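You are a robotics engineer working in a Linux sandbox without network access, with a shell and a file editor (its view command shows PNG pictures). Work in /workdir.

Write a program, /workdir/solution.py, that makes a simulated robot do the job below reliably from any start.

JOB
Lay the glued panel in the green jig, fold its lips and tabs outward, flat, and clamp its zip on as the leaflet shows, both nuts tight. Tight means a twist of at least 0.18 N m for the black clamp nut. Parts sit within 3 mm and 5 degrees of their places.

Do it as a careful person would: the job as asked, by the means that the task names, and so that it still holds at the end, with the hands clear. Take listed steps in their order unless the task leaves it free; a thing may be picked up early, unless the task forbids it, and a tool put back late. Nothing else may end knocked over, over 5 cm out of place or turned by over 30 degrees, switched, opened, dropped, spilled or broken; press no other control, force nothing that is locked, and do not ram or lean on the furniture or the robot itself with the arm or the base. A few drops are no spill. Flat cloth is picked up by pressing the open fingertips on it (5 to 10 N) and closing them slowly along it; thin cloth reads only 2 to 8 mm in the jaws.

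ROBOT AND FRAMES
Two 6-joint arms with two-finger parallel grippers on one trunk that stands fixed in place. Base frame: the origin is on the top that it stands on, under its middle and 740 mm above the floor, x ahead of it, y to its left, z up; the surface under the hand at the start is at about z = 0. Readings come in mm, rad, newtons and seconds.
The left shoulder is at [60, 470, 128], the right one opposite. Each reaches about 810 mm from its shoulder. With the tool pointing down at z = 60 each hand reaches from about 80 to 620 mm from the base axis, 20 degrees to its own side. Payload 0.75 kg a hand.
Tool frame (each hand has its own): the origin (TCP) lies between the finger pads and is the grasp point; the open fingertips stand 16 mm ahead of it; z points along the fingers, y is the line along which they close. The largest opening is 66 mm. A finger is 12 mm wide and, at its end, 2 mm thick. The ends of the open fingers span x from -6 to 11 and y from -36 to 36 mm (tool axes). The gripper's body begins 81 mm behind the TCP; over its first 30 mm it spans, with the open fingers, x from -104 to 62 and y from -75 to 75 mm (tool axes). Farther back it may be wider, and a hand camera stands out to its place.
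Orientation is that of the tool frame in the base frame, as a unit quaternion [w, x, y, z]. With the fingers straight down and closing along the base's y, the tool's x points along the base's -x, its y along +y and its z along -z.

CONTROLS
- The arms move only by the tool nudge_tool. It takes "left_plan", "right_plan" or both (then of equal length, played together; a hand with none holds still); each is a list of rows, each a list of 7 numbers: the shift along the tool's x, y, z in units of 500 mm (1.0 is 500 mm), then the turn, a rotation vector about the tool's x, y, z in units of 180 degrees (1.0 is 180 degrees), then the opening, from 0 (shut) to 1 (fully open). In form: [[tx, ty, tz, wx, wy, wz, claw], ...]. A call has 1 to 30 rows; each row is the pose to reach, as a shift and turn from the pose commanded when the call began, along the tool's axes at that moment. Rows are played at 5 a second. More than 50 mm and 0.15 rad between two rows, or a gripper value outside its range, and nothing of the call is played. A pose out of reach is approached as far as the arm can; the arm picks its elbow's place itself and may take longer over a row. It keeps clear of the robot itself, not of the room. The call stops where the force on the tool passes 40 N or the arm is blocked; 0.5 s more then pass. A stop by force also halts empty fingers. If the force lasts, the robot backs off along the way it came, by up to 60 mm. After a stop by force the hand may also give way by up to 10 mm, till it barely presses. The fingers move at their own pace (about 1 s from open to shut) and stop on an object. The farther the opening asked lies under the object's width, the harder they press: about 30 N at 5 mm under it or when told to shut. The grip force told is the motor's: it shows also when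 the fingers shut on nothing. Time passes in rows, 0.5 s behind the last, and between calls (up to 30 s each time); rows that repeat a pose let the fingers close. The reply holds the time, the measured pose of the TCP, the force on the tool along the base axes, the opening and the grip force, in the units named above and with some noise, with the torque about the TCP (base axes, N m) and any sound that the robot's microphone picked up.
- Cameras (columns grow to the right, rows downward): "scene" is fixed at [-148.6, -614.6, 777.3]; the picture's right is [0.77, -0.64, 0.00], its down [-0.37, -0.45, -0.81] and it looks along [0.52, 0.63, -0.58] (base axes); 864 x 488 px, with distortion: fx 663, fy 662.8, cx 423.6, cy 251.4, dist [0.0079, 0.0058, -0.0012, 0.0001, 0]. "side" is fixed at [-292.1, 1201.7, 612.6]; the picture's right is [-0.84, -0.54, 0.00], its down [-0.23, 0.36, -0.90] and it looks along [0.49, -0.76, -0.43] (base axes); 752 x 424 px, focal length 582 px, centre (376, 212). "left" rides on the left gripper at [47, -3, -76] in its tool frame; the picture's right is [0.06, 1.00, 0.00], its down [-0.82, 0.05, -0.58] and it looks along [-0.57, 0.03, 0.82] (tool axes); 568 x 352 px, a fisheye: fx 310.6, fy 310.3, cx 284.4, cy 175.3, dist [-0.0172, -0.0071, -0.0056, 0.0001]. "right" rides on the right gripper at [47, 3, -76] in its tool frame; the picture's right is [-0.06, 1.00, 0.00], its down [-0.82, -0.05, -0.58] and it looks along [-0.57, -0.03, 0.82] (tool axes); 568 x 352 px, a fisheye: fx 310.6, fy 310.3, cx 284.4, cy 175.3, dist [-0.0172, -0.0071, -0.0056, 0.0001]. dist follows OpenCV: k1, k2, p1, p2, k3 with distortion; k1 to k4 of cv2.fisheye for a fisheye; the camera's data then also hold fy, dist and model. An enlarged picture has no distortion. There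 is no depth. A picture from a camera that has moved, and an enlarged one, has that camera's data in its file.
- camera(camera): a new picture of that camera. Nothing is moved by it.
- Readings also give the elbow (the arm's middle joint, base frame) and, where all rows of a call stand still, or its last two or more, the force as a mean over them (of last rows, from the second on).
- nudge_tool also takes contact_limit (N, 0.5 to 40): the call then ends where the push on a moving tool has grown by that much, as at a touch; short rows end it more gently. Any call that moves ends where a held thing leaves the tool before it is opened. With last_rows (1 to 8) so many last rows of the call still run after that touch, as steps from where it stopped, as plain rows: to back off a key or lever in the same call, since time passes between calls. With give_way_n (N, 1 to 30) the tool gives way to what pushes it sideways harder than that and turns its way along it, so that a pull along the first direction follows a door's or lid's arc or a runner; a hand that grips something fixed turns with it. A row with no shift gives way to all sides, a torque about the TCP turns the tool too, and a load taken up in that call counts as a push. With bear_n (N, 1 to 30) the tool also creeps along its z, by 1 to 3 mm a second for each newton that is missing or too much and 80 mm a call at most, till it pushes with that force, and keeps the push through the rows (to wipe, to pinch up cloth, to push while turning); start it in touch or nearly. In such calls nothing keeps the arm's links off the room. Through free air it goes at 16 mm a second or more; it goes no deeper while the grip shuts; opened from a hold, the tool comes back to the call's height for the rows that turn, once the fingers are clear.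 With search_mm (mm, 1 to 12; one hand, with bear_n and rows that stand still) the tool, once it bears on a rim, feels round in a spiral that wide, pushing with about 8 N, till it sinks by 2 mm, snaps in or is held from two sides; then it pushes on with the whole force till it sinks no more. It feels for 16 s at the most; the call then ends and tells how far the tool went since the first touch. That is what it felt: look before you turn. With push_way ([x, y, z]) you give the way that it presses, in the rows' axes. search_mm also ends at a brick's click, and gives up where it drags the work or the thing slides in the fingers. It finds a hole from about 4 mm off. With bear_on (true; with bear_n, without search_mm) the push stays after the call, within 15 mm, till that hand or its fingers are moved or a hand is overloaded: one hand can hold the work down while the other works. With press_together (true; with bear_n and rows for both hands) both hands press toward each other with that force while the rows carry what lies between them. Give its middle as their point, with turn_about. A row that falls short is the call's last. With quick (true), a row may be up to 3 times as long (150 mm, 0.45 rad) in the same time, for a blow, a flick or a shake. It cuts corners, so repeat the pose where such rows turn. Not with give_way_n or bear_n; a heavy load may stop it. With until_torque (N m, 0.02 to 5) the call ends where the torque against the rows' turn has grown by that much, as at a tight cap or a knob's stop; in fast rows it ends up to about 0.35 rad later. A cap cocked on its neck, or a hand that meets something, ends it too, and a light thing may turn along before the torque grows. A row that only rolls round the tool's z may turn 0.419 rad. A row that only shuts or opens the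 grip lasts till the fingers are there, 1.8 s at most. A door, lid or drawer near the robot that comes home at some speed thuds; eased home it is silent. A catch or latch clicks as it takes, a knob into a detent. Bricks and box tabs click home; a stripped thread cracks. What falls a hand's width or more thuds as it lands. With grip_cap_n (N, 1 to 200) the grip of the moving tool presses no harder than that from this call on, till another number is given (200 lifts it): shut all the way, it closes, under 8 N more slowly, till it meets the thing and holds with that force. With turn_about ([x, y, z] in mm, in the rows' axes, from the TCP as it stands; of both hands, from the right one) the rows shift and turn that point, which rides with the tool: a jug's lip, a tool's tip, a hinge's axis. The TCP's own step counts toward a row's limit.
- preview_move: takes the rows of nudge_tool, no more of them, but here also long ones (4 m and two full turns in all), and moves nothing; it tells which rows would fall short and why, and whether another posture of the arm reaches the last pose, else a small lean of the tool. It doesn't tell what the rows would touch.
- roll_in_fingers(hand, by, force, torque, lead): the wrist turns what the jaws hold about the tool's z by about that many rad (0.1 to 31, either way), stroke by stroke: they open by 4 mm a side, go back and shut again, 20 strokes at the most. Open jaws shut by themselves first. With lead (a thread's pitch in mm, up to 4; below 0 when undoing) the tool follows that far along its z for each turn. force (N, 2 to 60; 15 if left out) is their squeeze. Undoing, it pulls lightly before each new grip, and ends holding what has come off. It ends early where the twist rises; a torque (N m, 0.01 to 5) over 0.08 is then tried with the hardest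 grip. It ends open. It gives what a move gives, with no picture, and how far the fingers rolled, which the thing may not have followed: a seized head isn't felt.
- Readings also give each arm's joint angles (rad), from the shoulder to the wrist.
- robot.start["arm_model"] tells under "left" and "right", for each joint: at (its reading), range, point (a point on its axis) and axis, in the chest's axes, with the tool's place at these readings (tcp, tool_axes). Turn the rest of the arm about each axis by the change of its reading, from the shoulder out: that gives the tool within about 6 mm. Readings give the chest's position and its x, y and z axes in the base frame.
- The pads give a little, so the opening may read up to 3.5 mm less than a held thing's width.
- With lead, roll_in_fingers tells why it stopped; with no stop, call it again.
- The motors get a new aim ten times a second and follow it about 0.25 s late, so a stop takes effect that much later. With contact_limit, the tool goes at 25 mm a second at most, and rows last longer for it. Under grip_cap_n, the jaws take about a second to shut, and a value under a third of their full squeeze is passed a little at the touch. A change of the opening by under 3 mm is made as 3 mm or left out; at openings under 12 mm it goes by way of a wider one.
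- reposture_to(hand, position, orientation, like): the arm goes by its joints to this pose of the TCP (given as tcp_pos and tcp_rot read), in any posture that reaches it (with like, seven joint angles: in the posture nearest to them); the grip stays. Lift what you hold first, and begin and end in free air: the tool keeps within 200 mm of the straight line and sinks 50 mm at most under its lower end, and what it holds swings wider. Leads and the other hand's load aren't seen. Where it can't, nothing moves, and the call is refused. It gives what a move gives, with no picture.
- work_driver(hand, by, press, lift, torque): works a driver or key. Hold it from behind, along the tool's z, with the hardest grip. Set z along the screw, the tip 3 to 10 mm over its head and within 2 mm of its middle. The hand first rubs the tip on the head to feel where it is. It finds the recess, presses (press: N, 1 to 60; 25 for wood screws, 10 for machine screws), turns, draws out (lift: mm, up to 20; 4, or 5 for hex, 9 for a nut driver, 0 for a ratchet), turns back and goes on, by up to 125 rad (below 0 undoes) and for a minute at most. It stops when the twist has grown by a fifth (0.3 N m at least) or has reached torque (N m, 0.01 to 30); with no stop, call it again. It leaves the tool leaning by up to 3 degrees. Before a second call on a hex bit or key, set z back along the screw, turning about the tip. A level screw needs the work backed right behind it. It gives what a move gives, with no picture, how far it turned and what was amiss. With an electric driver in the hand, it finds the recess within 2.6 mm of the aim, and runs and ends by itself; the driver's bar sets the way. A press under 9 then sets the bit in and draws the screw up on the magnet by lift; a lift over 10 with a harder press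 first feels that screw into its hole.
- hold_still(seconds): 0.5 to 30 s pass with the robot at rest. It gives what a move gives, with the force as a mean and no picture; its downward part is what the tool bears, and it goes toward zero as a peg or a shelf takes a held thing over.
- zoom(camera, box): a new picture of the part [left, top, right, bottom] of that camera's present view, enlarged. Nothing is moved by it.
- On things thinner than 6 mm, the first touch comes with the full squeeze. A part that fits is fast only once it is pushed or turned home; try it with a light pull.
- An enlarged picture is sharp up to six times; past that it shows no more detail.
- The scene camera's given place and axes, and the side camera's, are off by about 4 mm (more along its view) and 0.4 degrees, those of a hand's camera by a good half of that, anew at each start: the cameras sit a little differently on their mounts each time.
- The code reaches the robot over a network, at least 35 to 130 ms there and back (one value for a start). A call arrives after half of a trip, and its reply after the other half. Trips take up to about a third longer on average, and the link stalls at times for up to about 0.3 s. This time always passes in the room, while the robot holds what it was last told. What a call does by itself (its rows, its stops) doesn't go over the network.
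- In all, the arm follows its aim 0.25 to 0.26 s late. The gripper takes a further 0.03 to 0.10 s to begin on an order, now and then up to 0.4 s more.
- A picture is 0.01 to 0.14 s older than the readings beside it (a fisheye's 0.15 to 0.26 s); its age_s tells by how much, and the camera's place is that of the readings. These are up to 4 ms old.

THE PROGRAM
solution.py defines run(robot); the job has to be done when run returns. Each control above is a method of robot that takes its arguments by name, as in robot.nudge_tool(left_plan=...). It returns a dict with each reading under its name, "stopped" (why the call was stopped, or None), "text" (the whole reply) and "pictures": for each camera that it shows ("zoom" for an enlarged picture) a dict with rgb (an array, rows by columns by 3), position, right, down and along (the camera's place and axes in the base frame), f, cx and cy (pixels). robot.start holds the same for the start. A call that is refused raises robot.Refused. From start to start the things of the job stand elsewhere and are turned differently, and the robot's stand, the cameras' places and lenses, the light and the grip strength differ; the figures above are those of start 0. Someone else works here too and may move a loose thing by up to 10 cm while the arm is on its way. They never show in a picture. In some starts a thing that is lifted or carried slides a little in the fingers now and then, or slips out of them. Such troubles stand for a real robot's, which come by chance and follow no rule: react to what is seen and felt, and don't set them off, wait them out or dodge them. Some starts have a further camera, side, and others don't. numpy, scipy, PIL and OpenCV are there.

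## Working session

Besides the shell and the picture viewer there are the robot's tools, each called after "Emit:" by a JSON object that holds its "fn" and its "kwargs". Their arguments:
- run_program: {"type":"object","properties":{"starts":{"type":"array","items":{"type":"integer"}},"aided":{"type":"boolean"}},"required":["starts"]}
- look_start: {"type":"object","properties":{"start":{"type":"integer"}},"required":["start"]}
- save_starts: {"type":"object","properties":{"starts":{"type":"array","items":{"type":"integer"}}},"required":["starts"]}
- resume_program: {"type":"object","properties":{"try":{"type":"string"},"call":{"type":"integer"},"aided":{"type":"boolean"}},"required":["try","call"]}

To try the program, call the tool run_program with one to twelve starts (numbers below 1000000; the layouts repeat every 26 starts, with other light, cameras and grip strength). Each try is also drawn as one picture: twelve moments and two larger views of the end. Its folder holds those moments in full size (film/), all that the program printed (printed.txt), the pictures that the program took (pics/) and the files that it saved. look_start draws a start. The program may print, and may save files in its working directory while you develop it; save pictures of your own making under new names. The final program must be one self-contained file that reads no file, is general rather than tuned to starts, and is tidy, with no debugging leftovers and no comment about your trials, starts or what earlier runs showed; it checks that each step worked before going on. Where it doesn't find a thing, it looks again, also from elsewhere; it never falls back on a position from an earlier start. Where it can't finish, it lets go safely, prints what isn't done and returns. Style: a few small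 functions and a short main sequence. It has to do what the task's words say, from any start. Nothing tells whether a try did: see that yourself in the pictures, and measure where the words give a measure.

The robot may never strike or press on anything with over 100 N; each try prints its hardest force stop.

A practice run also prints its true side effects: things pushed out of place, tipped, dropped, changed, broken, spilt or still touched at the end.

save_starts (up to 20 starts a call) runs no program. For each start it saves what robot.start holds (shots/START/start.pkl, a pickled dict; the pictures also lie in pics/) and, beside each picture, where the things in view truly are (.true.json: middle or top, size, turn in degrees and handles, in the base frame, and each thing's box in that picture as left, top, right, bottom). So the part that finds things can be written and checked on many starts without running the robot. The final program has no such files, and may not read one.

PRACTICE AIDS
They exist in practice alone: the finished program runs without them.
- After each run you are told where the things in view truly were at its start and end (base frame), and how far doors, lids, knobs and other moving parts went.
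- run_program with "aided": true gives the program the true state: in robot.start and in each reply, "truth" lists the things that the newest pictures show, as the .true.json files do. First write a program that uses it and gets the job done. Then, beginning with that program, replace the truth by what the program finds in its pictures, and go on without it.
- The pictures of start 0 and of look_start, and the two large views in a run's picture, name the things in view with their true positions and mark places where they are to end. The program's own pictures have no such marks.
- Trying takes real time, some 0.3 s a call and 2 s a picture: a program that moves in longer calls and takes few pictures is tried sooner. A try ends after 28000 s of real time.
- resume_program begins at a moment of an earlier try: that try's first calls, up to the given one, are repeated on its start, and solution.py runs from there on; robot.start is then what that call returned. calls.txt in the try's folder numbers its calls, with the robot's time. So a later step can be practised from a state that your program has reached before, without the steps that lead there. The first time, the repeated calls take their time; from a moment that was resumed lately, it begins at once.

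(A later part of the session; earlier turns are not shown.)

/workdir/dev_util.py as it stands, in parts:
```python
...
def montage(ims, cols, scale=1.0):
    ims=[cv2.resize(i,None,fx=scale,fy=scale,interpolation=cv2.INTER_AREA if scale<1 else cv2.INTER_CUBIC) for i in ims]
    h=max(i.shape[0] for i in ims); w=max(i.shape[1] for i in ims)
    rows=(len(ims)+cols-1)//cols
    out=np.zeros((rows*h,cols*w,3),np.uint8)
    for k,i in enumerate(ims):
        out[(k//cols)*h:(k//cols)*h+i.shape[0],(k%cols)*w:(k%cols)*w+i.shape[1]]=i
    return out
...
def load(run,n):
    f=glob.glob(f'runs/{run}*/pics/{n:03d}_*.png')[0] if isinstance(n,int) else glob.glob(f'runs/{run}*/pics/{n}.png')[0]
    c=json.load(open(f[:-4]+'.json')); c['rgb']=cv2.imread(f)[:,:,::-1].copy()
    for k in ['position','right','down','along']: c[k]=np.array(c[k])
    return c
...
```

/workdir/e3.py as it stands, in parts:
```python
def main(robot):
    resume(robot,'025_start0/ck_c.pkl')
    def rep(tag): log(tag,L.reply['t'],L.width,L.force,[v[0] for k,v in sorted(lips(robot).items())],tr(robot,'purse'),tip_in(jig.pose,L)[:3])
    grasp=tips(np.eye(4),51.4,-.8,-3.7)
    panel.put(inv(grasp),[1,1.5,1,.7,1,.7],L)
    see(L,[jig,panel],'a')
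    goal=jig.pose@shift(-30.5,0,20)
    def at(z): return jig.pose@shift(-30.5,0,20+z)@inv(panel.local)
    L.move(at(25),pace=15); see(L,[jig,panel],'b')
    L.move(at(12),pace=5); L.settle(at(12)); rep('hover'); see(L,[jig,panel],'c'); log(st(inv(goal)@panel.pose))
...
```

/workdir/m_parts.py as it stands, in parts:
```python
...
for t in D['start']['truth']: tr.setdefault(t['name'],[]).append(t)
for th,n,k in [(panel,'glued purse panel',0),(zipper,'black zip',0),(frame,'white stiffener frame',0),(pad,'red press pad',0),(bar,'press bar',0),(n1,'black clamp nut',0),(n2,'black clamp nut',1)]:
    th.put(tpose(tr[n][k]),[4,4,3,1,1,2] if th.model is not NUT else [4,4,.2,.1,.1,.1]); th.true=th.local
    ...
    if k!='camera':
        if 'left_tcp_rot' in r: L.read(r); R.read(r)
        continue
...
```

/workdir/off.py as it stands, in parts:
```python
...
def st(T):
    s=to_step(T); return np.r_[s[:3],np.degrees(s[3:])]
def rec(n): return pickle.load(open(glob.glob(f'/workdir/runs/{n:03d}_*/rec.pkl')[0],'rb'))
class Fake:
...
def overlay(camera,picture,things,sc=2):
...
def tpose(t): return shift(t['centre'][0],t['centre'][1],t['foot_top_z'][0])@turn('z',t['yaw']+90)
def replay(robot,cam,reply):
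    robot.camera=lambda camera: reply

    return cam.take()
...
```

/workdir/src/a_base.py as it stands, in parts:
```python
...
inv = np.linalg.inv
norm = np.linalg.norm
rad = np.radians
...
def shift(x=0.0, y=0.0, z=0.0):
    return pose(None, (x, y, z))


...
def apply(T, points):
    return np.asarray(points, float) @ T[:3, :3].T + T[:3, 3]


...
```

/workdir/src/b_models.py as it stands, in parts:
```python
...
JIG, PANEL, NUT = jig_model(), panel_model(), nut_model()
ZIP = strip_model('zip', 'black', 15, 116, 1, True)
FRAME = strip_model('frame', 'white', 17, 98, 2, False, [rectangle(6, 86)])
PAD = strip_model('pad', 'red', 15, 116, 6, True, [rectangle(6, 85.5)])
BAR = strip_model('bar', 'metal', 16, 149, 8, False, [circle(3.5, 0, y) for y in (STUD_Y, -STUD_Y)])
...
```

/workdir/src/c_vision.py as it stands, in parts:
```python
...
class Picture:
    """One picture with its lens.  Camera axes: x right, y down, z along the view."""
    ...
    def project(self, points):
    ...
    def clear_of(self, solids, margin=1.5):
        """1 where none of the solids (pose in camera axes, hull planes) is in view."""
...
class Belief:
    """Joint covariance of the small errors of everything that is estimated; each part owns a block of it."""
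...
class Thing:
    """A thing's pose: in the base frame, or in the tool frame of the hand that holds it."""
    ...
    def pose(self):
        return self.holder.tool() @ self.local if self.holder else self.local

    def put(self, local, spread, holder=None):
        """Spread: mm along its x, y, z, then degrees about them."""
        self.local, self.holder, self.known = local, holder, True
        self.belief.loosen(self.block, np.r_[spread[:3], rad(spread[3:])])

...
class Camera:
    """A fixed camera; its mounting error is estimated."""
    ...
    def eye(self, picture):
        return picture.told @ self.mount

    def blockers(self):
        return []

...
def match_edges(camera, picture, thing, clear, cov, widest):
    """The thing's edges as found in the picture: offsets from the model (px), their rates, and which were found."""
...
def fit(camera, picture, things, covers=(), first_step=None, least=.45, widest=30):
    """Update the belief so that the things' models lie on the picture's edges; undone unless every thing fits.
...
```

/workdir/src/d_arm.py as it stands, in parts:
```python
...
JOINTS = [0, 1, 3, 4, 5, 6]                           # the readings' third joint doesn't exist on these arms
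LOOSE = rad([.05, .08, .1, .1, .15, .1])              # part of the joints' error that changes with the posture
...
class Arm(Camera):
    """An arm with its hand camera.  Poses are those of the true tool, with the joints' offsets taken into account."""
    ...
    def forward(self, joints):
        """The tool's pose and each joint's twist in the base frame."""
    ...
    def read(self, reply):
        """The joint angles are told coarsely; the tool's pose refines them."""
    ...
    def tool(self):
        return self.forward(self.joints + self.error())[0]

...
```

View /workdir/v/m.png

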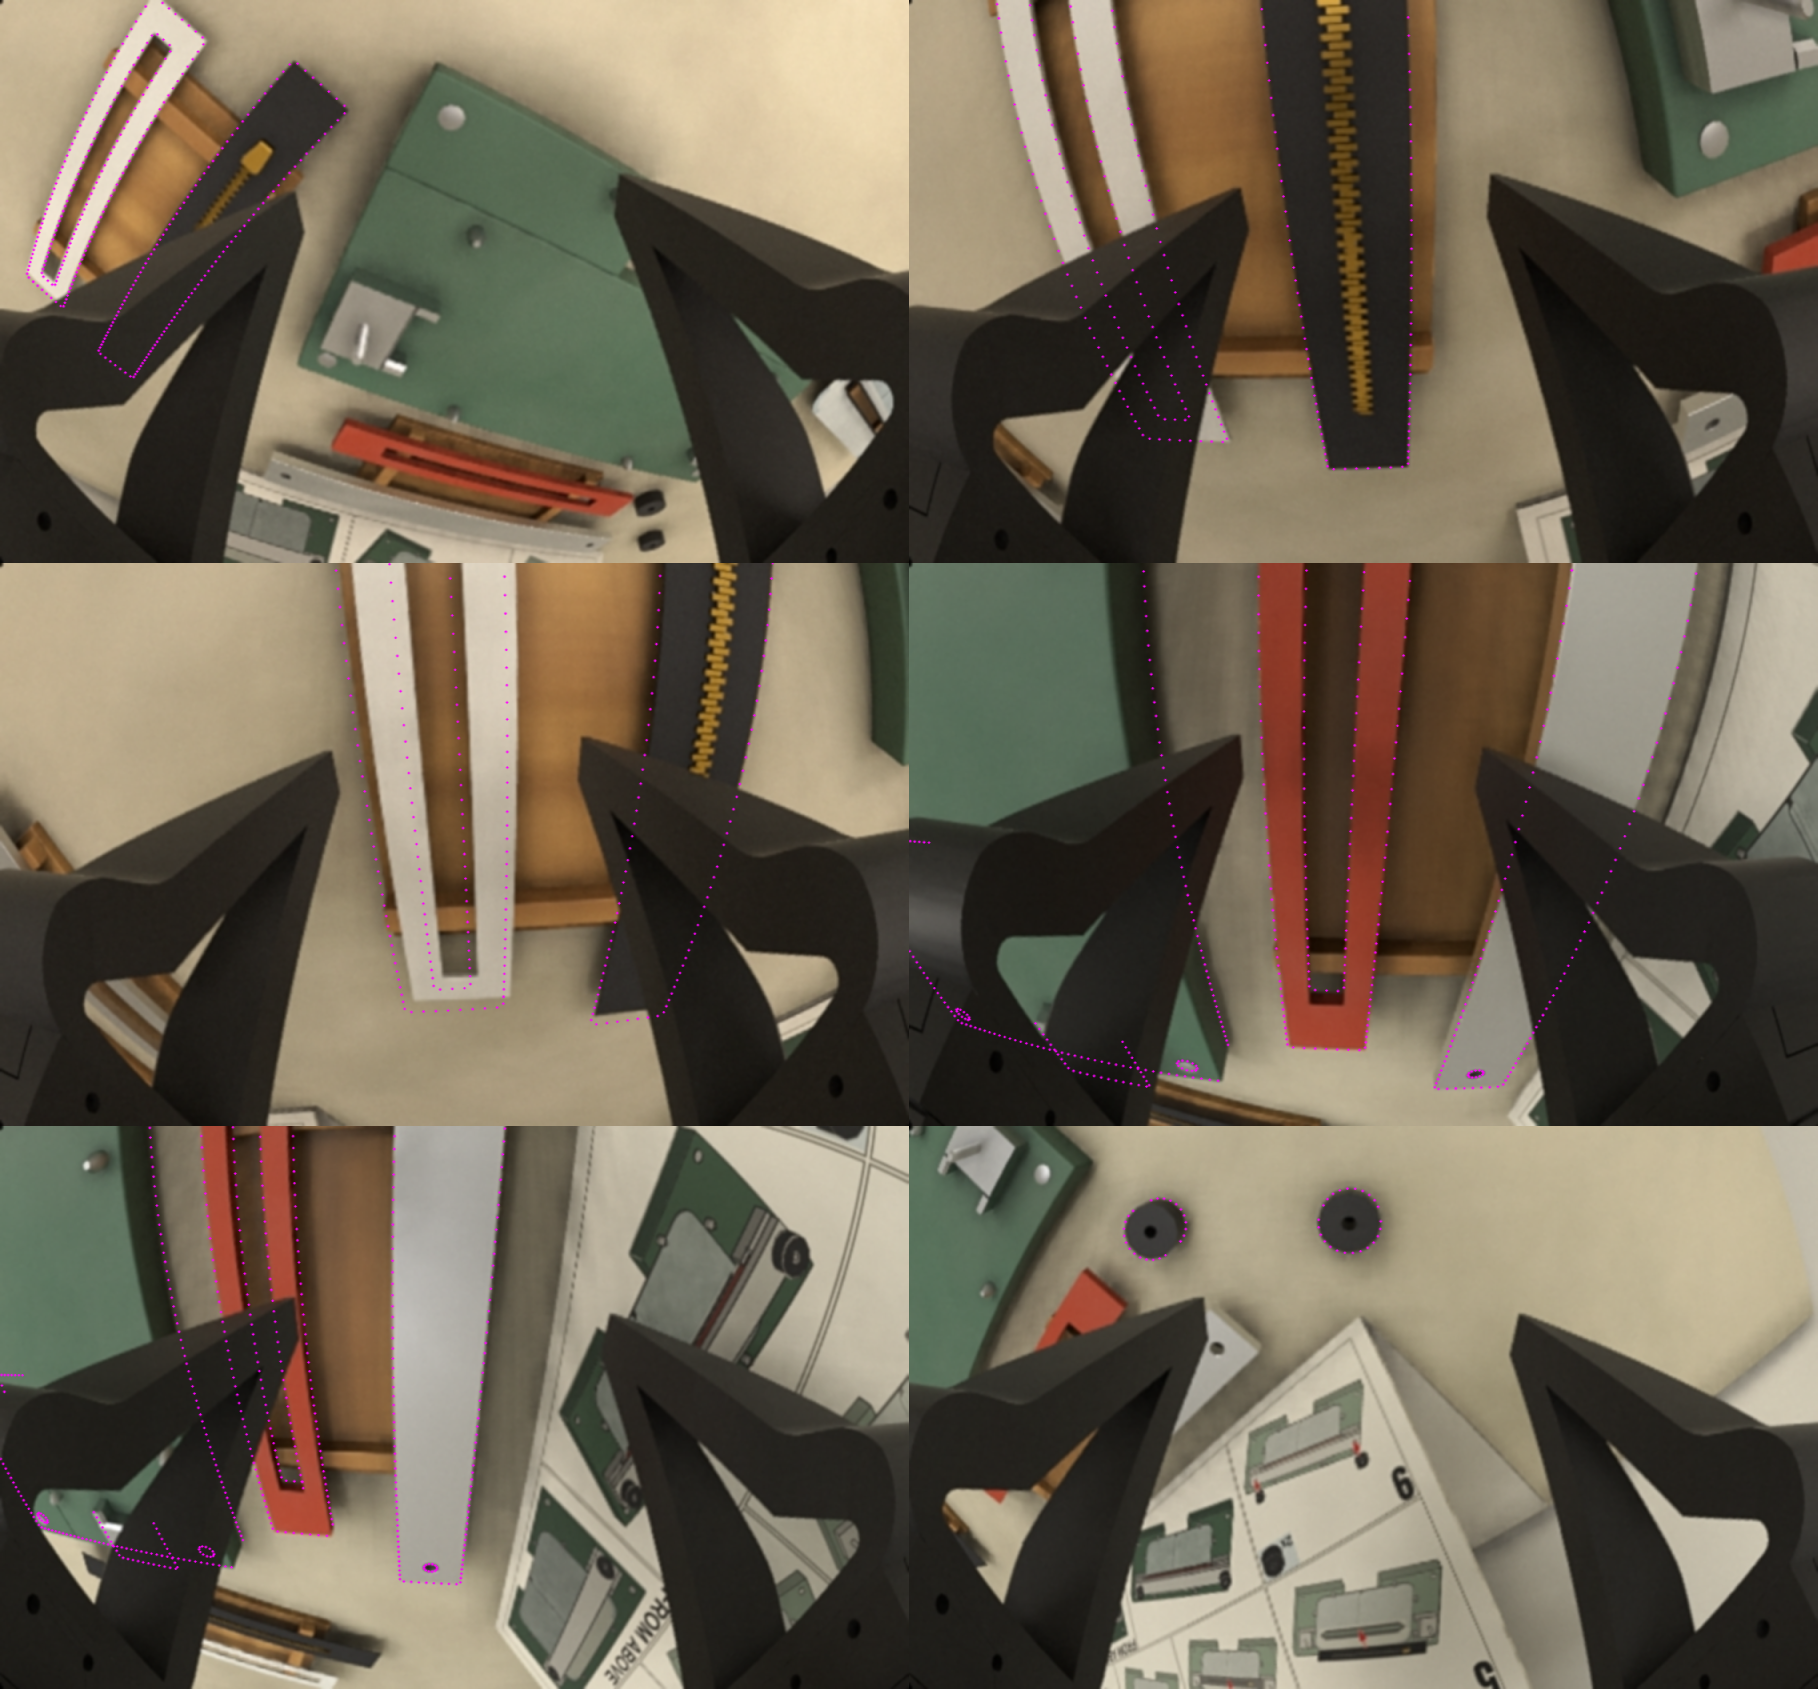

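```bash
cd /workdir && cat > m_parts2.py <<'EOF'
exec(open('off.py').read())
D=rec(9); rb=Fake(D['start']); B=Belief(); scene=Camera(rb,B,'scene'); L=Arm(rb,B,'left'); R=Arm(rb,B,'right')
cams=dict(scene=scene,left=L,right=R)
jig,zipper,frame=[Thing(B,m) for m in (JIG,ZIP,FRAME)]
tr={}
for t in D['start']['truth']: tr.setdefault(t['name'],[]).append(t)
for th,n,k in [(zipper,'black zip',0),(frame,'white stiffener frame',0)]:
    th.put(tpose(tr[n][k]),[1,1,.1,.05,.05,.5]); th.true=th.local
jig.put(shift(336,115),[1,1,.1,.02,.02,.3])
ims=[]
for i,(k,kw,r) in enumerate(D['calls']):
    if k!='camera':
        if 'left_tcp_rot' in r: L.read(r); R.read(r)
        continue
    if kw['camera']!='right': continue
    cam=R; j0=R.joints; pic=replay(rb,cam,r); ok=[]
    for th in (jig,zipper,frame):
        px=pic.project(apply(inv(cam.eye(pic)),th.pose[:3,3])); d=norm(th.pose[:3,3]-cam.eye(pic)[:3,3])
        if (px>-50).all() and (px<pic.size+20).all() and (d<300): ok.append(th)
    if i+1==87: ok=[jig,zipper,frame]
    if i+1>=95 or i+1==89: ok=[t for t in ok if t is not jig]
    g=fit(cam,pic,ok,least=.3)
    print(i+1,[t.name for t in ok],cam.report,'moved',np.degrees(R.joints-j0),'q',np.degrees(R.joints).round(),'\n   off',np.degrees(R.offsets),np.degrees(R.loose),st(R.mount)); ims.append(overlay(cam,pic,[jig,zipper,frame],1))
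for th in (zipper,frame): print(th.name,st(inv(th.true)@th.local))
cv2.imwrite('v/m.png',montage(ims,3,1))
EOF
python3 m_parts2.py
```

```text
83 ['zip', 'frame'] ([115, 22], [1.01, 0.96], 3.4, True) moved [ 0.07  0.1  -0.11  0.07 -0.15  0.02] q [64.  6. 89. -1. 76.  3.] 
   off [ 0.89 -0.28  0.05 -2.43 -0.87 -2.52] [ 0. -0.  0. -0. -0. -0.] [ 0.02 -0.28 -0.05 -0.02  0.   -0.03]
85 ['jig'] ([207], [0.72], 7.6, True) moved [-0.04  0.13 -0.14  0.29 -0.06 -0.16] q [ 57.  18.  85.  15.  62. -35.] 
   off [ 1.72 -0.7   0.91 -3.17 -2.03 -1.46] [ 0.01 -0.01 -0.04  0.02 -0.13 -0.01] [-0.77 -2.07  0.72 -0.11 -0.19 -0.14]
87 ['jig', 'zip', 'frame'] ([148, 39, 136], [0.83, 1.0, 0.98], 69.3, False) moved [-0.06 -0.04  0.07  0.02 -0.02  0.03] q [67. 24. 76.  3. 82. 40.] 
   off [ 1.72 -0.7   0.91 -3.17 -2.03 -1.46] [ 0. -0. -0.  0. -0. -0.] [-0.77 -2.06  0.71 -0.11 -0.19 -0.14]
89 ['zip', 'frame'] ([72, 105], [0.89, 0.98], 64.1, False) moved [-0.11 -0.04 -0.16 -0.02  0.07 -0.03] q [49. 22. 66.  3. 93. 42.] 
   off [ 1.72 -0.7   0.91 -3.17 -2.03 -1.46] [ 0. -0. -0.  0. -0. -0.] [-0.77 -2.08  0.73 -0.11 -0.19 -0.14]
91 ['jig', 'zip', 'frame'] ([62, 83, 99], [0.87, 1.0, 1.0], 28.4, True) moved [ 0.   -0.02  0.06 -0.03 -0.1   0.04] q [48. 23. 79.  3. 80. 72.] 
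   off [ 1.32 -0.36  0.4  -2.83 -1.75 -2.15] [ 0.07  0.07  0.02 -0.04 -0.1  -0.28] [ 1.76 -2.36  0.77  0.04 -0.3  -0.27]
93 ['zip', 'frame'] ([84, 55], [1.0, 0.98], 12.4, True) moved [-0.    0.01  0.17 -0.06 -0.22  0.01] q [48. 28. 86.  3. 68. 71.] 
   off [ 1.46 -0.52  0.75 -2.86 -2.04 -2.03] [ 0.01 -0.13 -0.07 -0.06  0.06 -0.1 ] [ 0.82 -1.09  0.18  0.02 -0.31 -0.26]
95 ['zip', 'frame'] ([82, 61], [0.98, 0.71], 86.3, False) moved [-0.03  0.01 -0.14 -0.06  0.18 -0.06] q [48. 25. 82.  3. 75. 72.] 
   off [ 1.46 -0.52  0.75 -2.86 -2.04 -2.03] [ 0.01 -0.07 -0.04 -0.03  0.03 -0.06] [ 0.82 -1.09  0.18  0.02 -0.31 -0.26]
97 ['zip', 'frame'] ([44, 140], [0.68, 0.99], 117.2, False) moved [-0.09 -0.09  0.15 -0.02 -0.03 -0.05] q [45. 12. 96.  3. 74. 69.] 
   off [ 1.46 -0.52  0.75 -2.86 -2.04 -2.03] [ 0.   -0.02 -0.01 -0.01  0.01 -0.02] [ 0.82 -1.09  0.18  0.02 -0.31 -0.26]
99 ['zip', 'frame'] ([15, 117], [0.6, 0.82], 2.9, True) moved [-0.02  0.    0.15 -0.02 -0.16 -0.03] q [ 45.  17. 104.   3.  61.  68.] 
   off [ 1.45 -0.49  0.72 -2.82 -2.06 -2.05] [-0.   -0.09 -0.08  0.01  0.01  0.  ] [ 0.71 -0.73 -0.23  0.03 -0.31 -0.26]
101 ['zip', 'frame'] ([2, 72], [0.04, 0.51], 7.4, False) moved [-0.03 -0.07 -0.02 -0.07  0.15  0.04] q [45. 13. 99.  3. 70. 68.] 
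   off [ 1.45 -0.49  0.72 -2.82 -2.06 -2.05] [-0.   -0.05 -0.04  0.    0.01  0.  ] [ 0.71 -0.74 -0.23  0.03 -0.31 -0.26]
zip [ 0.27  0.49 -0.02 -0.01  0.   -0.28]
frame [-0.3  -0.03 -0.   -0.01  0.   -0.38]
```

```bash
cd /workdir && cat > m_parts3.py <<'EOF'
exec(open('off.py').read())
import sys
LOOSE[:]=rad([.4,.4,.4,.6,.6,.6])
D=rec(9); rb=Fake(D['start']); B=Belief(); scene=Camera(rb,B,'scene'); L=Arm(rb,B,'left'); R=Arm(rb,B,'right')
jig,zipper,frame,pad,bar,panel=[Thing(B,m) for m in (JIG,ZIP,FRAME,PAD,BAR,PANEL)]
tr={}
for t in D['start']['truth']: tr.setdefault(t['name'],[]).append(t)
for th,n,k in [(zipper,'black zip',0),(frame,'white stiffener frame',0),(pad,'red press pad',0),(bar,'press bar',0),(panel,'glued purse panel',0)]:
    th.put(tpose(tr[n][k]),[.5,.5,.1,.05,.05,.3]); th.true=th.local
jig.put(shift(336,115),[.5,.5,.1,.02,.02,.3])
side=sys.argv[1]; A=dict(left=L,right=R)[side]; hist=[A.joints]; rows=[]
for rep in range(2):
  for i,(k,kw,r) in enumerate(D['calls']):
    if k!='camera':
        if 'left_tcp_rot' in r: A.read(r); hist.append(A.joints)
        continue
    if kw['camera']!=side or i+1==4: continue
    cam=A; A.pictured=A.joints+9; pic=replay(rb,cam,r); ok=[]
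    for th in (jig,zipper,frame,pad,bar,panel):
        m=match_edges(cam,pic,th,pic.clear_of([(inv(cam.eye(pic))@T,p) for T,p in cam.blockers()]),B.cov,10)
        if m[2].sum()>35 and m[2].sum()>.5*m[3].sum() and norm(th.pose[:3,3]-cam.eye(pic)[:3,3])<330: ok.append(th)
    if not ok: continue
    g=fit(cam,pic,ok,least=.3)
    d=[np.sign(x)*(abs(x)>rad(.3)) for x in np.diff(hist,axis=0)]; last=np.zeros(6)
    for x in d: last=np.where(x!=0,x,last)
    sd=np.degrees(np.sqrt(np.diag(B.cov)[A.block[12:]]))
    if rep: print(i+1,cam.report[0],cam.report[2:],'q',np.degrees(A.joints).round(),'dir',last.astype(int),'loose',np.degrees(A.loose))
print(np.degrees(A.offsets),st(A.mount),sd)
EOF
python3 m_parts3.py right; python3 m_parts3.py left
```

```text
83 [115] (3.4, True) q [64.  6. 89. -1. 76.  3.] dir [ 1  1 -1 -1 -1  1] loose [-0.29 -0.3   0.03 -0.25  0.58  0.48]
85 [208, 55] (0.8, True) q [ 57.  18.  85.  15.  62. -35.] dir [-1  1 -1  1 -1 -1] loose [-0.03 -0.2  -0.03 -0.1  -0.05  0.31]
87 [151, 127] (2.3, True) q [67. 24. 76.  3. 82. 40.] dir [ 1  1 -1 -1  1  1] loose [ 0.01  0.2  -0.1  -0.18 -0.32 -0.65]
89 [84, 104] (2.1, True) q [49. 22. 66.  3. 93. 42.] dir [-1 -1 -1 -1  1  1] loose [ 0.25  0.27  0.23  0.31 -0.05 -0.39]
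91 [65, 83, 101, 64] (1.0, True) q [48. 23. 79.  3. 80. 72.] dir [-1  1  1 -1 -1  1] loose [ 0.02 -0.22  0.02 -0.06  0.27 -0.37]
93 [85, 50] (2.4, True) q [48. 28. 86.  3. 68. 71.] dir [-1  1  1 -1 -1 -1] loose [-0.01 -0.44 -0.12 -0.06  0.52  0.2 ]
95 [51, 84, 84] (1.5, True) q [48. 25. 82.  3. 75. 72.] dir [-1 -1 -1 -1  1  1] loose [-0.05  0.21  0.31 -0.02 -0.33  0.1 ]
97 [63] (4.3, True) q [45. 12. 96.  3. 74. 69.] dir [-1 -1  1 -1 -1 -1] loose [ 0.15  0.47 -0.19  0.27 -0.83  0.19]
99 [117] (2.3, True) q [ 45.  17. 104.   3.  61.  68.] dir [-1  1  1  1 -1 -1] loose [-0.1  -0.49 -0.1   0.11  0.39  0.13]
101 [43, 38, 134] (2.5, True) q [45. 13. 99.  3. 70. 68.] dir [-1 -1 -1  1  1  1] loose [ 0.09  0.47  0.07 -0.16 -0.37  0.34]
[ 1.68 -0.38  1.19 -3.01 -2.79 -2.06] [ 1.18 -0.16 -0.04  0.06 -0.04 -0.07] [0.15 0.15 0.22 0.21 0.28 0.26]
6 [179, 81] (1.0, True) q [ 54.   2. 103.  -2.  75. -35.] dir [-1 -1  1 -1 -1 -1] loose [-0.05  0.03 -0.15  0.13  0.21  0.43]
8 [149, 74] (1.1, True) q [ 62.  14.  91.  -2.  75. 107.] dir [ 1  1 -1 -1  1  1] loose [-0.08 -0.12  0.11  0.04  0.14 -0.42]
10 [131, 77] (0.3, True) q [62. 13. 96. -2. 71. 33.] dir [ 1 -1  1 -1 -1 -1] loose [-0.06 -0.06  0.02 -0.01 -0.03  0.22]
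44 [114, 57, 116, 83] (0.9, True) q [48. 24. 71. -2. 85. 48.] dir [-1  1 -1  1  1  1] loose [ 0.1  -0.09  0.16 -0.06 -0.12 -0.24]
46 [162, 106] (0.8, True) q [ 41.  32.  69.  -2.  78. -48.] dir [-1  1 -1  1 -1 -1] loose [ 0.04 -0.01  0.16  0.09 -0.03  0.43]
48 [123, 63] (0.2, True) q [ 43.  38.  68.  -2.  74. -46.] dir [ 1  1 -1  1 -1  1] loose [-0.03 -0.11  0.01  0.05  0.08 -0.04]
50 [142, 72] (0.4, True) q [ 43.  35.  63.  -2.  82. -46.] dir [ 1 -1 -1  1  1  1] loose [-0.01  0.1   0.08  0.04 -0.3  -0.02]
52 [68, 126] (1.0, True) q [ 37.  45.  45.  -2.  89. -52.] dir [-1  1 -1  1  1 -1] loose [ 0.22 -0.11  0.17  0.03  0.13  0.19]
54 [44, 111] (0.1, True) q [ 38.  51.  43.  -2.  86. -51.] dir [ 1  1 -1  1 -1  1] loose [ 0.03  0.01  0.03 -0.05 -0.09 -0.03]
56 [121, 117] (1.0, True) q [ 41.  41.  44.  -2.  95. -48.] dir [ 1 -1  1 -1  1  1] loose [-0.1   0.3   0.05  0.   -0.33 -0.07]
58 [46, 121] (0.9, True) q [ 28.  14.  86.  -2.  79. -17.] dir [-1 -1  1  1 -1  1] loose [-0.    0.11 -0.26  0.04 -0.02 -0.31]
60 [107] (0.4, True) q [ 27.  20.  96.  -2.  64. -16.] dir [-1  1  1  1 -1  1] loose [-0.08 -0.02 -0.16 -0.06 -0.21 -0.07]
62 [47, 116] (1.8, True) q [ 28.  15.  86.  -3.  79. -17.] dir [-1 -1 -1 -1  1 -1] loose [-0.1   0.23  0.29  0.15 -0.46 -0.12]
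70 [86] (0.5, True) q [ 17. -35. 126.  -2.  88.   9.] dir [ 1 -1  1  1  1  1] loose [ 0.1  -0.01 -0.08 -0.16  0.09 -0.3 ]
72 [64] (1.6, True) q [ 17. -28. 140.  -2.  68.   8.] dir [ 1  1  1  1 -1  1] loose [-0.01 -0.22 -0.27 -0.09  0.48 -0.03]
74 [82] (0.4, True) q [ 11. -24. 137.  -2.  67. -87.] dir [-1  1 -1  1 -1 -1] loose [-0.09  0.15  0.03  0.1  -0.12  0.15]
76 [66] (2.0, True) q [ 15. -15. 144.  -2.  51. -83.] dir [ 1  1  1  1 -1  1] loose [-0.09 -0.2  -0.31 -0.03  0.55  0.04]
80 [79] (0.9, True) q [ 17. -28. 122.  -2.  86. -36.] dir [ 1 -1 -1  1  1  1] loose [ 0.09  0.16  0.21 -0.12 -0.28 -0.18]
[-0.78 -0.24  0.54  2.1  -0.69 -1.99] [ 0.88  0.18 -1.73 -0.14  0.07  0.06] [0.31 0.33 0.23 0.2  0.22 0.39]
```

```bash
cd /workdir && cat > m_moved.py <<'EOF'
exec(open('off.py').read())
for f in ['025_start0','025_start3','025_start5','009_start4']:
    D=pickle.load(open(f'runs/{f}/rec.pkl','rb')); rb=Fake(D['start']); B=Belief(); L=Arm(rb,B,'left'); print(f)
    for i,(k,kw,r) in enumerate(D['calls'][:50]):
        if k!='camera':
            if 'left_tcp_rot' in r: L.read(r); last=kw; t=r['t']
            continue
        if kw['camera']!='left': continue
        j0=L.joints; T0=L.tool(); pic=replay(rb,L,r); p=np.array(last.get('left_plan',[[0]*7]*4))
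        print(i+1,np.degrees(L.joints-j0),(L.tool()-T0)[:3,3],pic.lens.get('age_s'),r.get('t'),t,len(p), np.round(norm(np.diff(p[-5:,:3],axis=0),axis=1)*500,1))
EOF
python3 m_moved.py; cat m_kin2.py | head -30
```

```text
025_start0
3 [-0.   -0.09  0.11 -0.02 -0.01 -0.03] [-0.18  0.47  0.01] 0.209 None 2.7 9 [35.8  0.   0.   5.1]
5 [ 0.11 -0.06  0.12  0.02 -0.07  0.13] [-0.85 -0.11 -0.2 ] 0.228 None 5.5 10 [12.1  0.   0.   8.6]
7 [-0.06 -0.03  0.03  0.01  0.01 -0.06] [0.21 0.38 0.03] 0.233 None 9.2 15 [2.1 0.  0.  4.1]
9 [ 0.01  0.14 -0.14 -0.1  -0.05  0.11] [ 0.82 -0.49 -0.08] 0.216 None 12.6 13 [8.  0.  0.  4.5]
11 [-0.06 -0.02  0.02 -0.05 -0.01 -0.06] [-0.07  0.4  -0.02] 0.207 None 17.0 18 [17.4  0.   0.   2.4]
13 [ 0.14  0.1  -0.08 -0.1  -0.04  0.18] [ 0.69 -0.25 -0.17] 0.214 None 21.3 18 [7.  0.  0.  4.5]
15 [ 0.15  0.15 -0.17 -0.09 -0.05  0.23] [ 1.13 -0.52 -0.07] 0.218 None 23.4 7 [32.3  0.   0.   7.2]
21 [ 0.14  0.13 -0.17 -0.06  0.02  0.16] [ 0.9  -0.59 -0.04] 0.231 None 31.5 7 [3.4 0.  0.  7.9]
29 [ 0.14  0.15 -0.17 -0.04  0.02  0.11] [ 0.87 -0.62 -0.07] 0.219 None 46.7 7 [2.6 0.  0.  7.6]
31 [-0.04  0.24 -0.3  -0.09  0.08  0.03] [ 1.22 -0.43 -0.35] 0.238 None 51.4 20 [19.5  0.   0.   5.9]
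025_start3
3 [-0.08 -0.05  0.06  0.06 -0.07 -0.07] [0.26 0.2  0.  ] 0.229 None 3.4 12 [37.5  0.   0.   5.4]
5 [-0.11 -0.02  0.    0.07 -0.07 -0.07] [0.6  0.09 0.12] 0.246 None 6.3 11 [10.2  0.   0.   9.6]
7 [ 0.03  0.03  0.01 -0.09  0.04  0.08] [-0.02  0.23 -0.27] 0.246 None 10.0 15 [2.3 0.  0.  5.3]
9 [ 0.06 -0.13  0.18 -0.21 -0.02  0.11] [-0.29  0.86 -0.15] 0.232 None 13.5 13 [8.3 0.  0.  4.8]
11 [-0.04  0.06 -0.05  0.1   0.   -0.06] [ 0.22 -0.24  0.05] 0.241 None 17.8 18 [14.6  0.   0.   3.5]
13 [-0.03 -0.08  0.09 -0.17 -0.13 -0.07] [-0.04  0.73 -0.12] 0.223 None 22.1 18 [6.9 0.  0.  4.1]
15 [-0.07 -0.04  0.06 -0.19 -0.09  0.02] [ 0.16  0.9  -0.07] 0.244 None 24.2 7 [31.8  0.   0.   7. ]
24 [-0.06 -0.05  0.1  -0.2  -0.15  0.03] [ 0.09  0.89 -0.12] 0.223 None 36.7 7 [3.4 0.  0.  7.6]
32 [-0.05 -0.08  0.14 -0.13 -0.23  0.08] [ 0.18  0.63 -0.21] 0.221 None 51.8 7 [2.6 0.  0.  7.3]
34 [ 0.02 -0.12  0.22 -0.19 -0.09  0.08] [-0.13  0.81 -0.16] 0.24 None 56.1 18 [19.   0.   0.   6.7]
025_start5
3 [ 0.01 -0.03  0.09 -0.02 -0.02  0.01] [-0.11  0.27 -0.25] 0.185 None 2.7 9 [39.4  0.   0.   5.8]
5 [ 0.12 -0.03  0.07 -0.1  -0.04  0.15] [-0.58 -0.11 -0.13] 0.192 None 5.4 10 [12.3  0.   0.   6.2]
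7 [-0.04  0.01 -0.01  0.11  0.   -0.12] [-0.08 -0.04 -0.08] 0.171 None 9.2 15 [2.3 0.  0.  5.2]
9 [-0.07  0.14 -0.22  0.16  0.16 -0.09] [ 0.24 -0.52  0.24] 0.171 None 12.5 13 [8.3 0.  0.  5.1]
11 [ 0.02 -0.08  0.1  -0.03  0.03 -0.  ] [-0.59  0.13 -0.18] 0.19 None 16.8 17 [18.7  0.   0.   5.4]
13 [ 0.08  0.13 -0.15 -0.    0.15  0.06] [ 0.29 -0.39  0.04] 0.179 None 21.1 18 [6.6 0.  0.  4.4]
15 [ 0.07  0.13 -0.17  0.04  0.2   0.05] [ 0.17 -0.51  0.04] 0.193 None 23.1 7 [32.   0.   0.   7.2]
24 [ 0.04  0.17 -0.23  0.04  0.23  0.  ] [ 0.37 -0.4  -0.07] 0.196 None 35.5 7 [3.6 0.  0.  8. ]
009_start4
4 [ 0.09 -0.    0.03  0.02 -0.21  0.05] [-0.37 -0.82 -0.16] 0.188 None 4.4 8 [37.3 37.1 37.8 37.7]
6 [ 0.04  0.04  0.03  0.07 -0.1  -0.06] [-0.28 -0.46 -0.45] 0.202 None 8.3 15 [7.1 7.1 7.1 7.1]
8 [ 0.02  0.05  0.01 -0.03  0.03  0.03] [-0.14  0.08 -0.39] 0.187 None 13.8 22 [3.8 3.9 4.  3.7]
10 [ 0.02  0.01 -0.    0.03  0.   -0.12] [-0.24 -0.13 -0.08] 0.204 None 17.1 12 [2.1 2.1 2.1 2.1]
44 [-0.03  0.03 -0.06  0.01  0.05 -0.02] [0.24 0.09 0.08] 0.209 None 50.1 15 [6.3 6.3 6.3 6.3]
46 [ 0.06  0.11 -0.18  0.04  0.02 -0.03] [ 0.06 -0.96 -0.11] 0.208 None 53.9 15 [5.8 5.8 5.8 5.8]
48 [ 0.08  0.11 -0.1   0.01 -0.02  0.09] [-0.24 -0.85 -0.54] 0.183 None 55.0 2 [25.6]
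50 [ 0.06  0.07 -0.15  0.03  0.12  0.02] [-0.32 -0.61  0.18] 0.181 None 56.2 2 [27.4]
from m_kin import *
def Ad(T):
    R=T[:3,:3];p=T[:3,3];K=np.array([[0,-p[2],p[1]],[p[2],0,-p[0]],[-p[1],p[0],0]]); return np.block([[R,K@R],[0*R,R]])
for st in (4,3,0):
    D,m,out=data(st,'left')
    for L in out:
        L['W']=np.linalg.cholesky(inv(L['cov']*.09+np.diag([.1,.1,.1,.0005,.0005,.0005])**2)).T
        L['mount']=inv(chain(m,L['q'])[0])@camT(L['pic'])
        L['B']=[np.ones(6),None,None,L['tau'],L['dir'],np.tanh(L['tau']/.05),L['q']-out[0]['q'],np.sign(L['qc']-L['q'])]
    for name,use in [('off',[0,1,2]),('off+g',[0,1,2,3]),('+sign g',[0,1,2,3,5]),('+dir',[0,1,2,3,4]),('+dir+scale',[0,1,2,3,4,6]),('all',[0,1,2,3,4,5,6])]:
        sd=np.array([[.05]*6,[3,3,3,.005,.005,.005],[10,10,.3,1e-6,1e-6,.05],[.02]*6,[.01]*6,[.02]*6,[.02]*6]); 
        for i in range(7):
            if i not in use: sd[i]*=1e-4
        sd=sd.ravel(); x=np.zeros(42)
        for it in range(8):
            X=x.reshape(-1,6); A=[];b=[];E=[];cost=0
            for L in out:
                dq=sum(X[i]*L['B'][i] for i in (0,3,4,5,6)); J=D['J']@exp6(X[2])
                T,ax,pt=chain(m,L['q']+dq); C=T@L['mount']@exp6(X[1]); Tc=inv(J)@C
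                Jq=Ad(inv(C))@np.r_[np.cross(pt,ax).T,ax.T]
                M=np.hstack([Jq,np.eye(6),-Ad(inv(Tc))]+[Jq*L['B'][i] for i in (3,4,5,6)])
                e=log6(inv(Tc)@L['Tc']); r=L['W']@e; w=1/np.sqrt(1+r@r/20) if it>1 else 1; cost+=20*np.log(1+r@r/20)
                A.append(w*L['W']@M); b.append(w*r); E.append(np.r_[e[:3]+np.cross(e[3:],[0,-15,110.]),e[3:]*57.3])
            A=np.vstack(A+[np.diag(1/sd)]); b=np.concatenate(b+[-x/sd]); x=x+np.linalg.lstsq(A*sd,b,rcond=None)[0]*sd
        print(st,name,round(cost),'tip err mad',np.median(np.abs(E),0)*1.48)
        if name in('all',): print((x.reshape(-1,6)*np.array([[57.3]*6,[1,1,1,57,57,57],[1,1,1,57,57,57]]+[[57.3]*6]*4))[use])
```

```bash
cd /workdir && cat > m_moved.py <<'EOF'
exec(open('off.py').read())
for f,side in [('025_start0','left'),('025_start3','left'),('009_start4','right')]:
    D=pickle.load(open(f'runs/{f}/rec.pkl','rb')); rb=Fake(D['start']); B=Belief(); L=Arm(rb,B,side); print(f)
    def told(reply):
        w, x, y, z = reply[side + '_tcp_rot']
        return pose(Rotation.from_quat([x, y, z, w]).as_matrix(), reply[side + '_tcp_pos'])
    print('start', st(inv(told(D['start']))@L.forward(np.array(D['start'][side+'_joint angles'])[JOINTS])[0]), st(inv(told(D['start']))@Picture(D['start']['pictures'][side]).told), st(L.on_tool))
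    for i,(k,kw,r) in enumerate(D['calls']):
        if k!='camera':
            if 'left_tcp_rot' in r: last=r
            continue
        if kw['camera']!=side: continue
        T=told(last); P=Picture(r['pictures'][side]).told
        print(i+1,'fk-told',st(inv(T)@L.forward(np.array(last[side+'_joint angles'])[JOINTS])[0]),'cam',st(inv(T)@P))
print(D['start']['arm_model']['right']); print({k:v for k,v in r['pictures'].get('right',{}).items() if k!='rgb'})
EOF
python3 m_moved.py
```

```text
025_start0
start [-0.22  0.15  0.51 -0.04  0.08 -0.03] [ 46.82  -3.65 -76.74 -28.1  -26.51  83.7 ] [ 46.86  -3.68 -76.77 -28.11 -26.51  83.7 ]
3 fk-told [ 0.18  0.07  0.03  0.03 -0.06  0.1 ] cam [ 47.13  -3.08 -76.71 -28.11 -26.59  83.74]
5 fk-told [-0.12  0.22 -0.26  0.13 -0.03  0.12] cam [ 47.5   -2.99 -76.59 -28.01 -26.56  83.69]
7 fk-told [-0.14 -0.13  0.01  0.03 -0.09  0.08] cam [ 46.93  -3.2  -76.75 -28.11 -26.55  83.7 ]
9 fk-told [-0.07 -0.26  0.1   0.02 -0.06 -0.04] cam [ 46.41  -3.09 -76.65 -28.21 -26.4   83.64]
11 fk-told [-0.18  0.25 -0.12  0.   -0.08  0.02] cam [ 46.96  -3.24 -76.71 -28.14 -26.53  83.73]
13 fk-told [ 0.34  0.23 -0.31 -0.03  0.02 -0.02] cam [ 46.57  -2.91 -76.7  -28.02 -26.47  83.68]
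15 fk-told [ 0.33  0.35 -0.14 -0.    0.02  0.02] cam [ 46.34  -2.53 -76.77 -28.08 -26.43  83.7 ]
21 fk-told [-0.04 -0.12 -0.25 -0.11 -0.08 -0.12] cam [ 46.29  -2.93 -76.76 -28.17 -26.43  83.71]
29 fk-told [ 0.22 -0.16  0.01  0.11 -0.02  0.04] cam [ 46.32  -2.64 -76.74 -28.05 -26.57  83.75]
31 fk-told [ 0.24 -0.03  0.14 -0.   -0.02 -0.02] cam [ 46.48  -2.58 -76.42 -28.14 -26.42  83.67]
025_start3
start [ 0.06 -0.42 -0.18  0.01 -0.06  0.11] [ 46.97  -2.39 -76.74 -28.19 -26.6   83.66] [ 46.94  -2.38 -76.76 -28.17 -26.59  83.64]
3 fk-told [-0.26 -0.22 -0.08 -0.03 -0.03 -0.13] cam [ 46.63  -2.28 -76.8  -28.15 -26.56  83.58]
5 fk-told [-0.16  0.19  0.08 -0.16 -0.    0.02] cam [ 46.34  -2.86 -77.02 -28.12 -26.48  83.63]
7 fk-told [-0.3   0.28 -0.25 -0.02 -0.05  0.04] cam [ 47.    -2.3  -76.52 -28.25 -26.49  83.68]
9 fk-told [ 0.24 -0.05  0.51  0.11  0.01 -0.1 ] cam [ 47.7   -2.77 -76.69 -28.19 -26.42  83.68]
11 fk-told [ 0.12 -0.4   0.47  0.01  0.11  0.13] cam [ 46.63  -2.53 -76.8  -28.05 -26.61  83.66]
13 fk-told [ 0.11 -0.12  0.22  0.08  0.09 -0.02] cam [ 47.36  -2.46 -76.86 -28.08 -26.35  83.77]
15 fk-told [-0.18 -0.09 -0.09  0.02 -0.05  0.06] cam [ 47.69  -2.26 -76.82 -28.17 -26.45  83.72]
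24 fk-told [ 0.25  0.36  0.07  0.04  0.06 -0.03] cam [ 47.62  -2.24 -76.79 -28.12 -26.41  83.73]
32 fk-told [-0.12  0.31 -0.2  -0.05  0.04 -0.12] cam [ 47.35  -2.5  -76.67 -28.26 -26.31  83.61]
34 fk-told [-0.6   0.15  0.42 -0.06  0.09  0.03] cam [ 47.37  -2.6  -76.77 -28.14 -26.31  83.72]
009_start4
start [-0.04  0.44 -0.36  0.    0.03 -0.07] [ 47.22   2.76 -76.02 -26.73 -28.42  90.23] [ 47.31   2.7  -75.93 -26.78 -28.45  90.23]
83 fk-told [-0.53 -0.06 -0.38  0.   -0.1   0.05] cam [ 46.44   3.4  -75.62 -26.96 -28.49  90.22]
85 fk-told [-0.03  0.51  0.47 -0.05  0.1   0.02] cam [ 46.46   2.52 -75.46 -27.03 -28.48  90.29]
87 fk-told [ 0.09 -0.3   0.27  0.06  0.03  0.01] cam [ 47.17   2.28 -75.89 -26.76 -28.47  90.33]
89 fk-told [-0.31 -0.19 -0.11 -0.    0.01 -0.03] cam [ 46.6    2.11 -77.05 -26.9  -28.47  90.27]
91 fk-told [ 0.45  0.23  0.39 -0.03  0.01 -0.05] cam [ 47.31   2.69 -75.65 -26.88 -28.44  90.28]
93 fk-told [ 0.27 -0.04  0.59  0.09 -0.08 -0.14] cam [ 47.27   2.45 -74.92 -26.9  -28.53  90.18]
95 fk-told [ 0.03  0.09  0.43  0.04 -0.04 -0.11] cam [ 47.     2.66 -76.53 -26.79 -28.51  90.12]
97 fk-told [ 0.12 -0.04  0.37  0.07  0.15  0.03] cam [ 46.74   1.98 -75.88 -26.69 -28.46  90.27]
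99 fk-told [ 0.63  0.13 -0.2  -0.07  0.06 -0.11] cam [ 47.21   2.16 -75.26 -26.82 -28.41  90.2 ]
101 fk-told [-0.38  0.51 -0.68 -0.11 -0.06  0.06] cam [ 47.11   2.42 -76.53 -26.73 -28.58  90.25]
{'at': [0.00105, -0.06772, 0.0, 1.72857, 0.0014, 1.49121, 0.00244], 'range': [[-3.05433, 3.05433], [-1.81514, 1.22173], [0.0, 0.0], [0.03491, 3.10669], [-3.05433, 3.05433], [-1.8326, 2.19911], [-3.05433, 3.05433]], 'point': [[60.0, -470.0, -48.0], [60.0, -470.0, 0.0], [60.0, -470.0, 0.0], [99.1, -470.0, 303.4], [298.3, -469.7, 285.4], [397.9, -469.6, 276.4], [396.8, -469.5, 171.7]], 'axis': [[0.0, 0.0, 1.0], [-0.0011, 1.0, 0.0], [0.0, 0.0, 0.0], [-0.0011, 1.0, 0.0], [0.996, 0.0011, -0.0898], [-0.001, 1.0, 0.0014], [-0.0103, 0.0014, -0.9999]], 'slides': [False, False, False, False, False, False, False], 'tcp': [395.9, -469.3, 76.7], 'tool_axes': [[-1.0, 0.0022, 0.0095], [0.0022, 1.0, 0.0014], [-0.0095, 0.0014, -1.0]]}
{'position': array([ 297. , -160.8,  173.6]), 'right': array([ 0.47,  0.88, -0.02]), 'down': array([ 0.76, -0.39,  0.52]), 'along': array([ 0.46, -0.26, -0.85]), 'f': 310.6, 'cx': 284.4, 'cy': 175.3, 'fy': 310.3, 'dist': array([-0.02, -0.01, -0.01,  0.  ]), 'model': 'fisheye', 'age_s': 0.241}
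```

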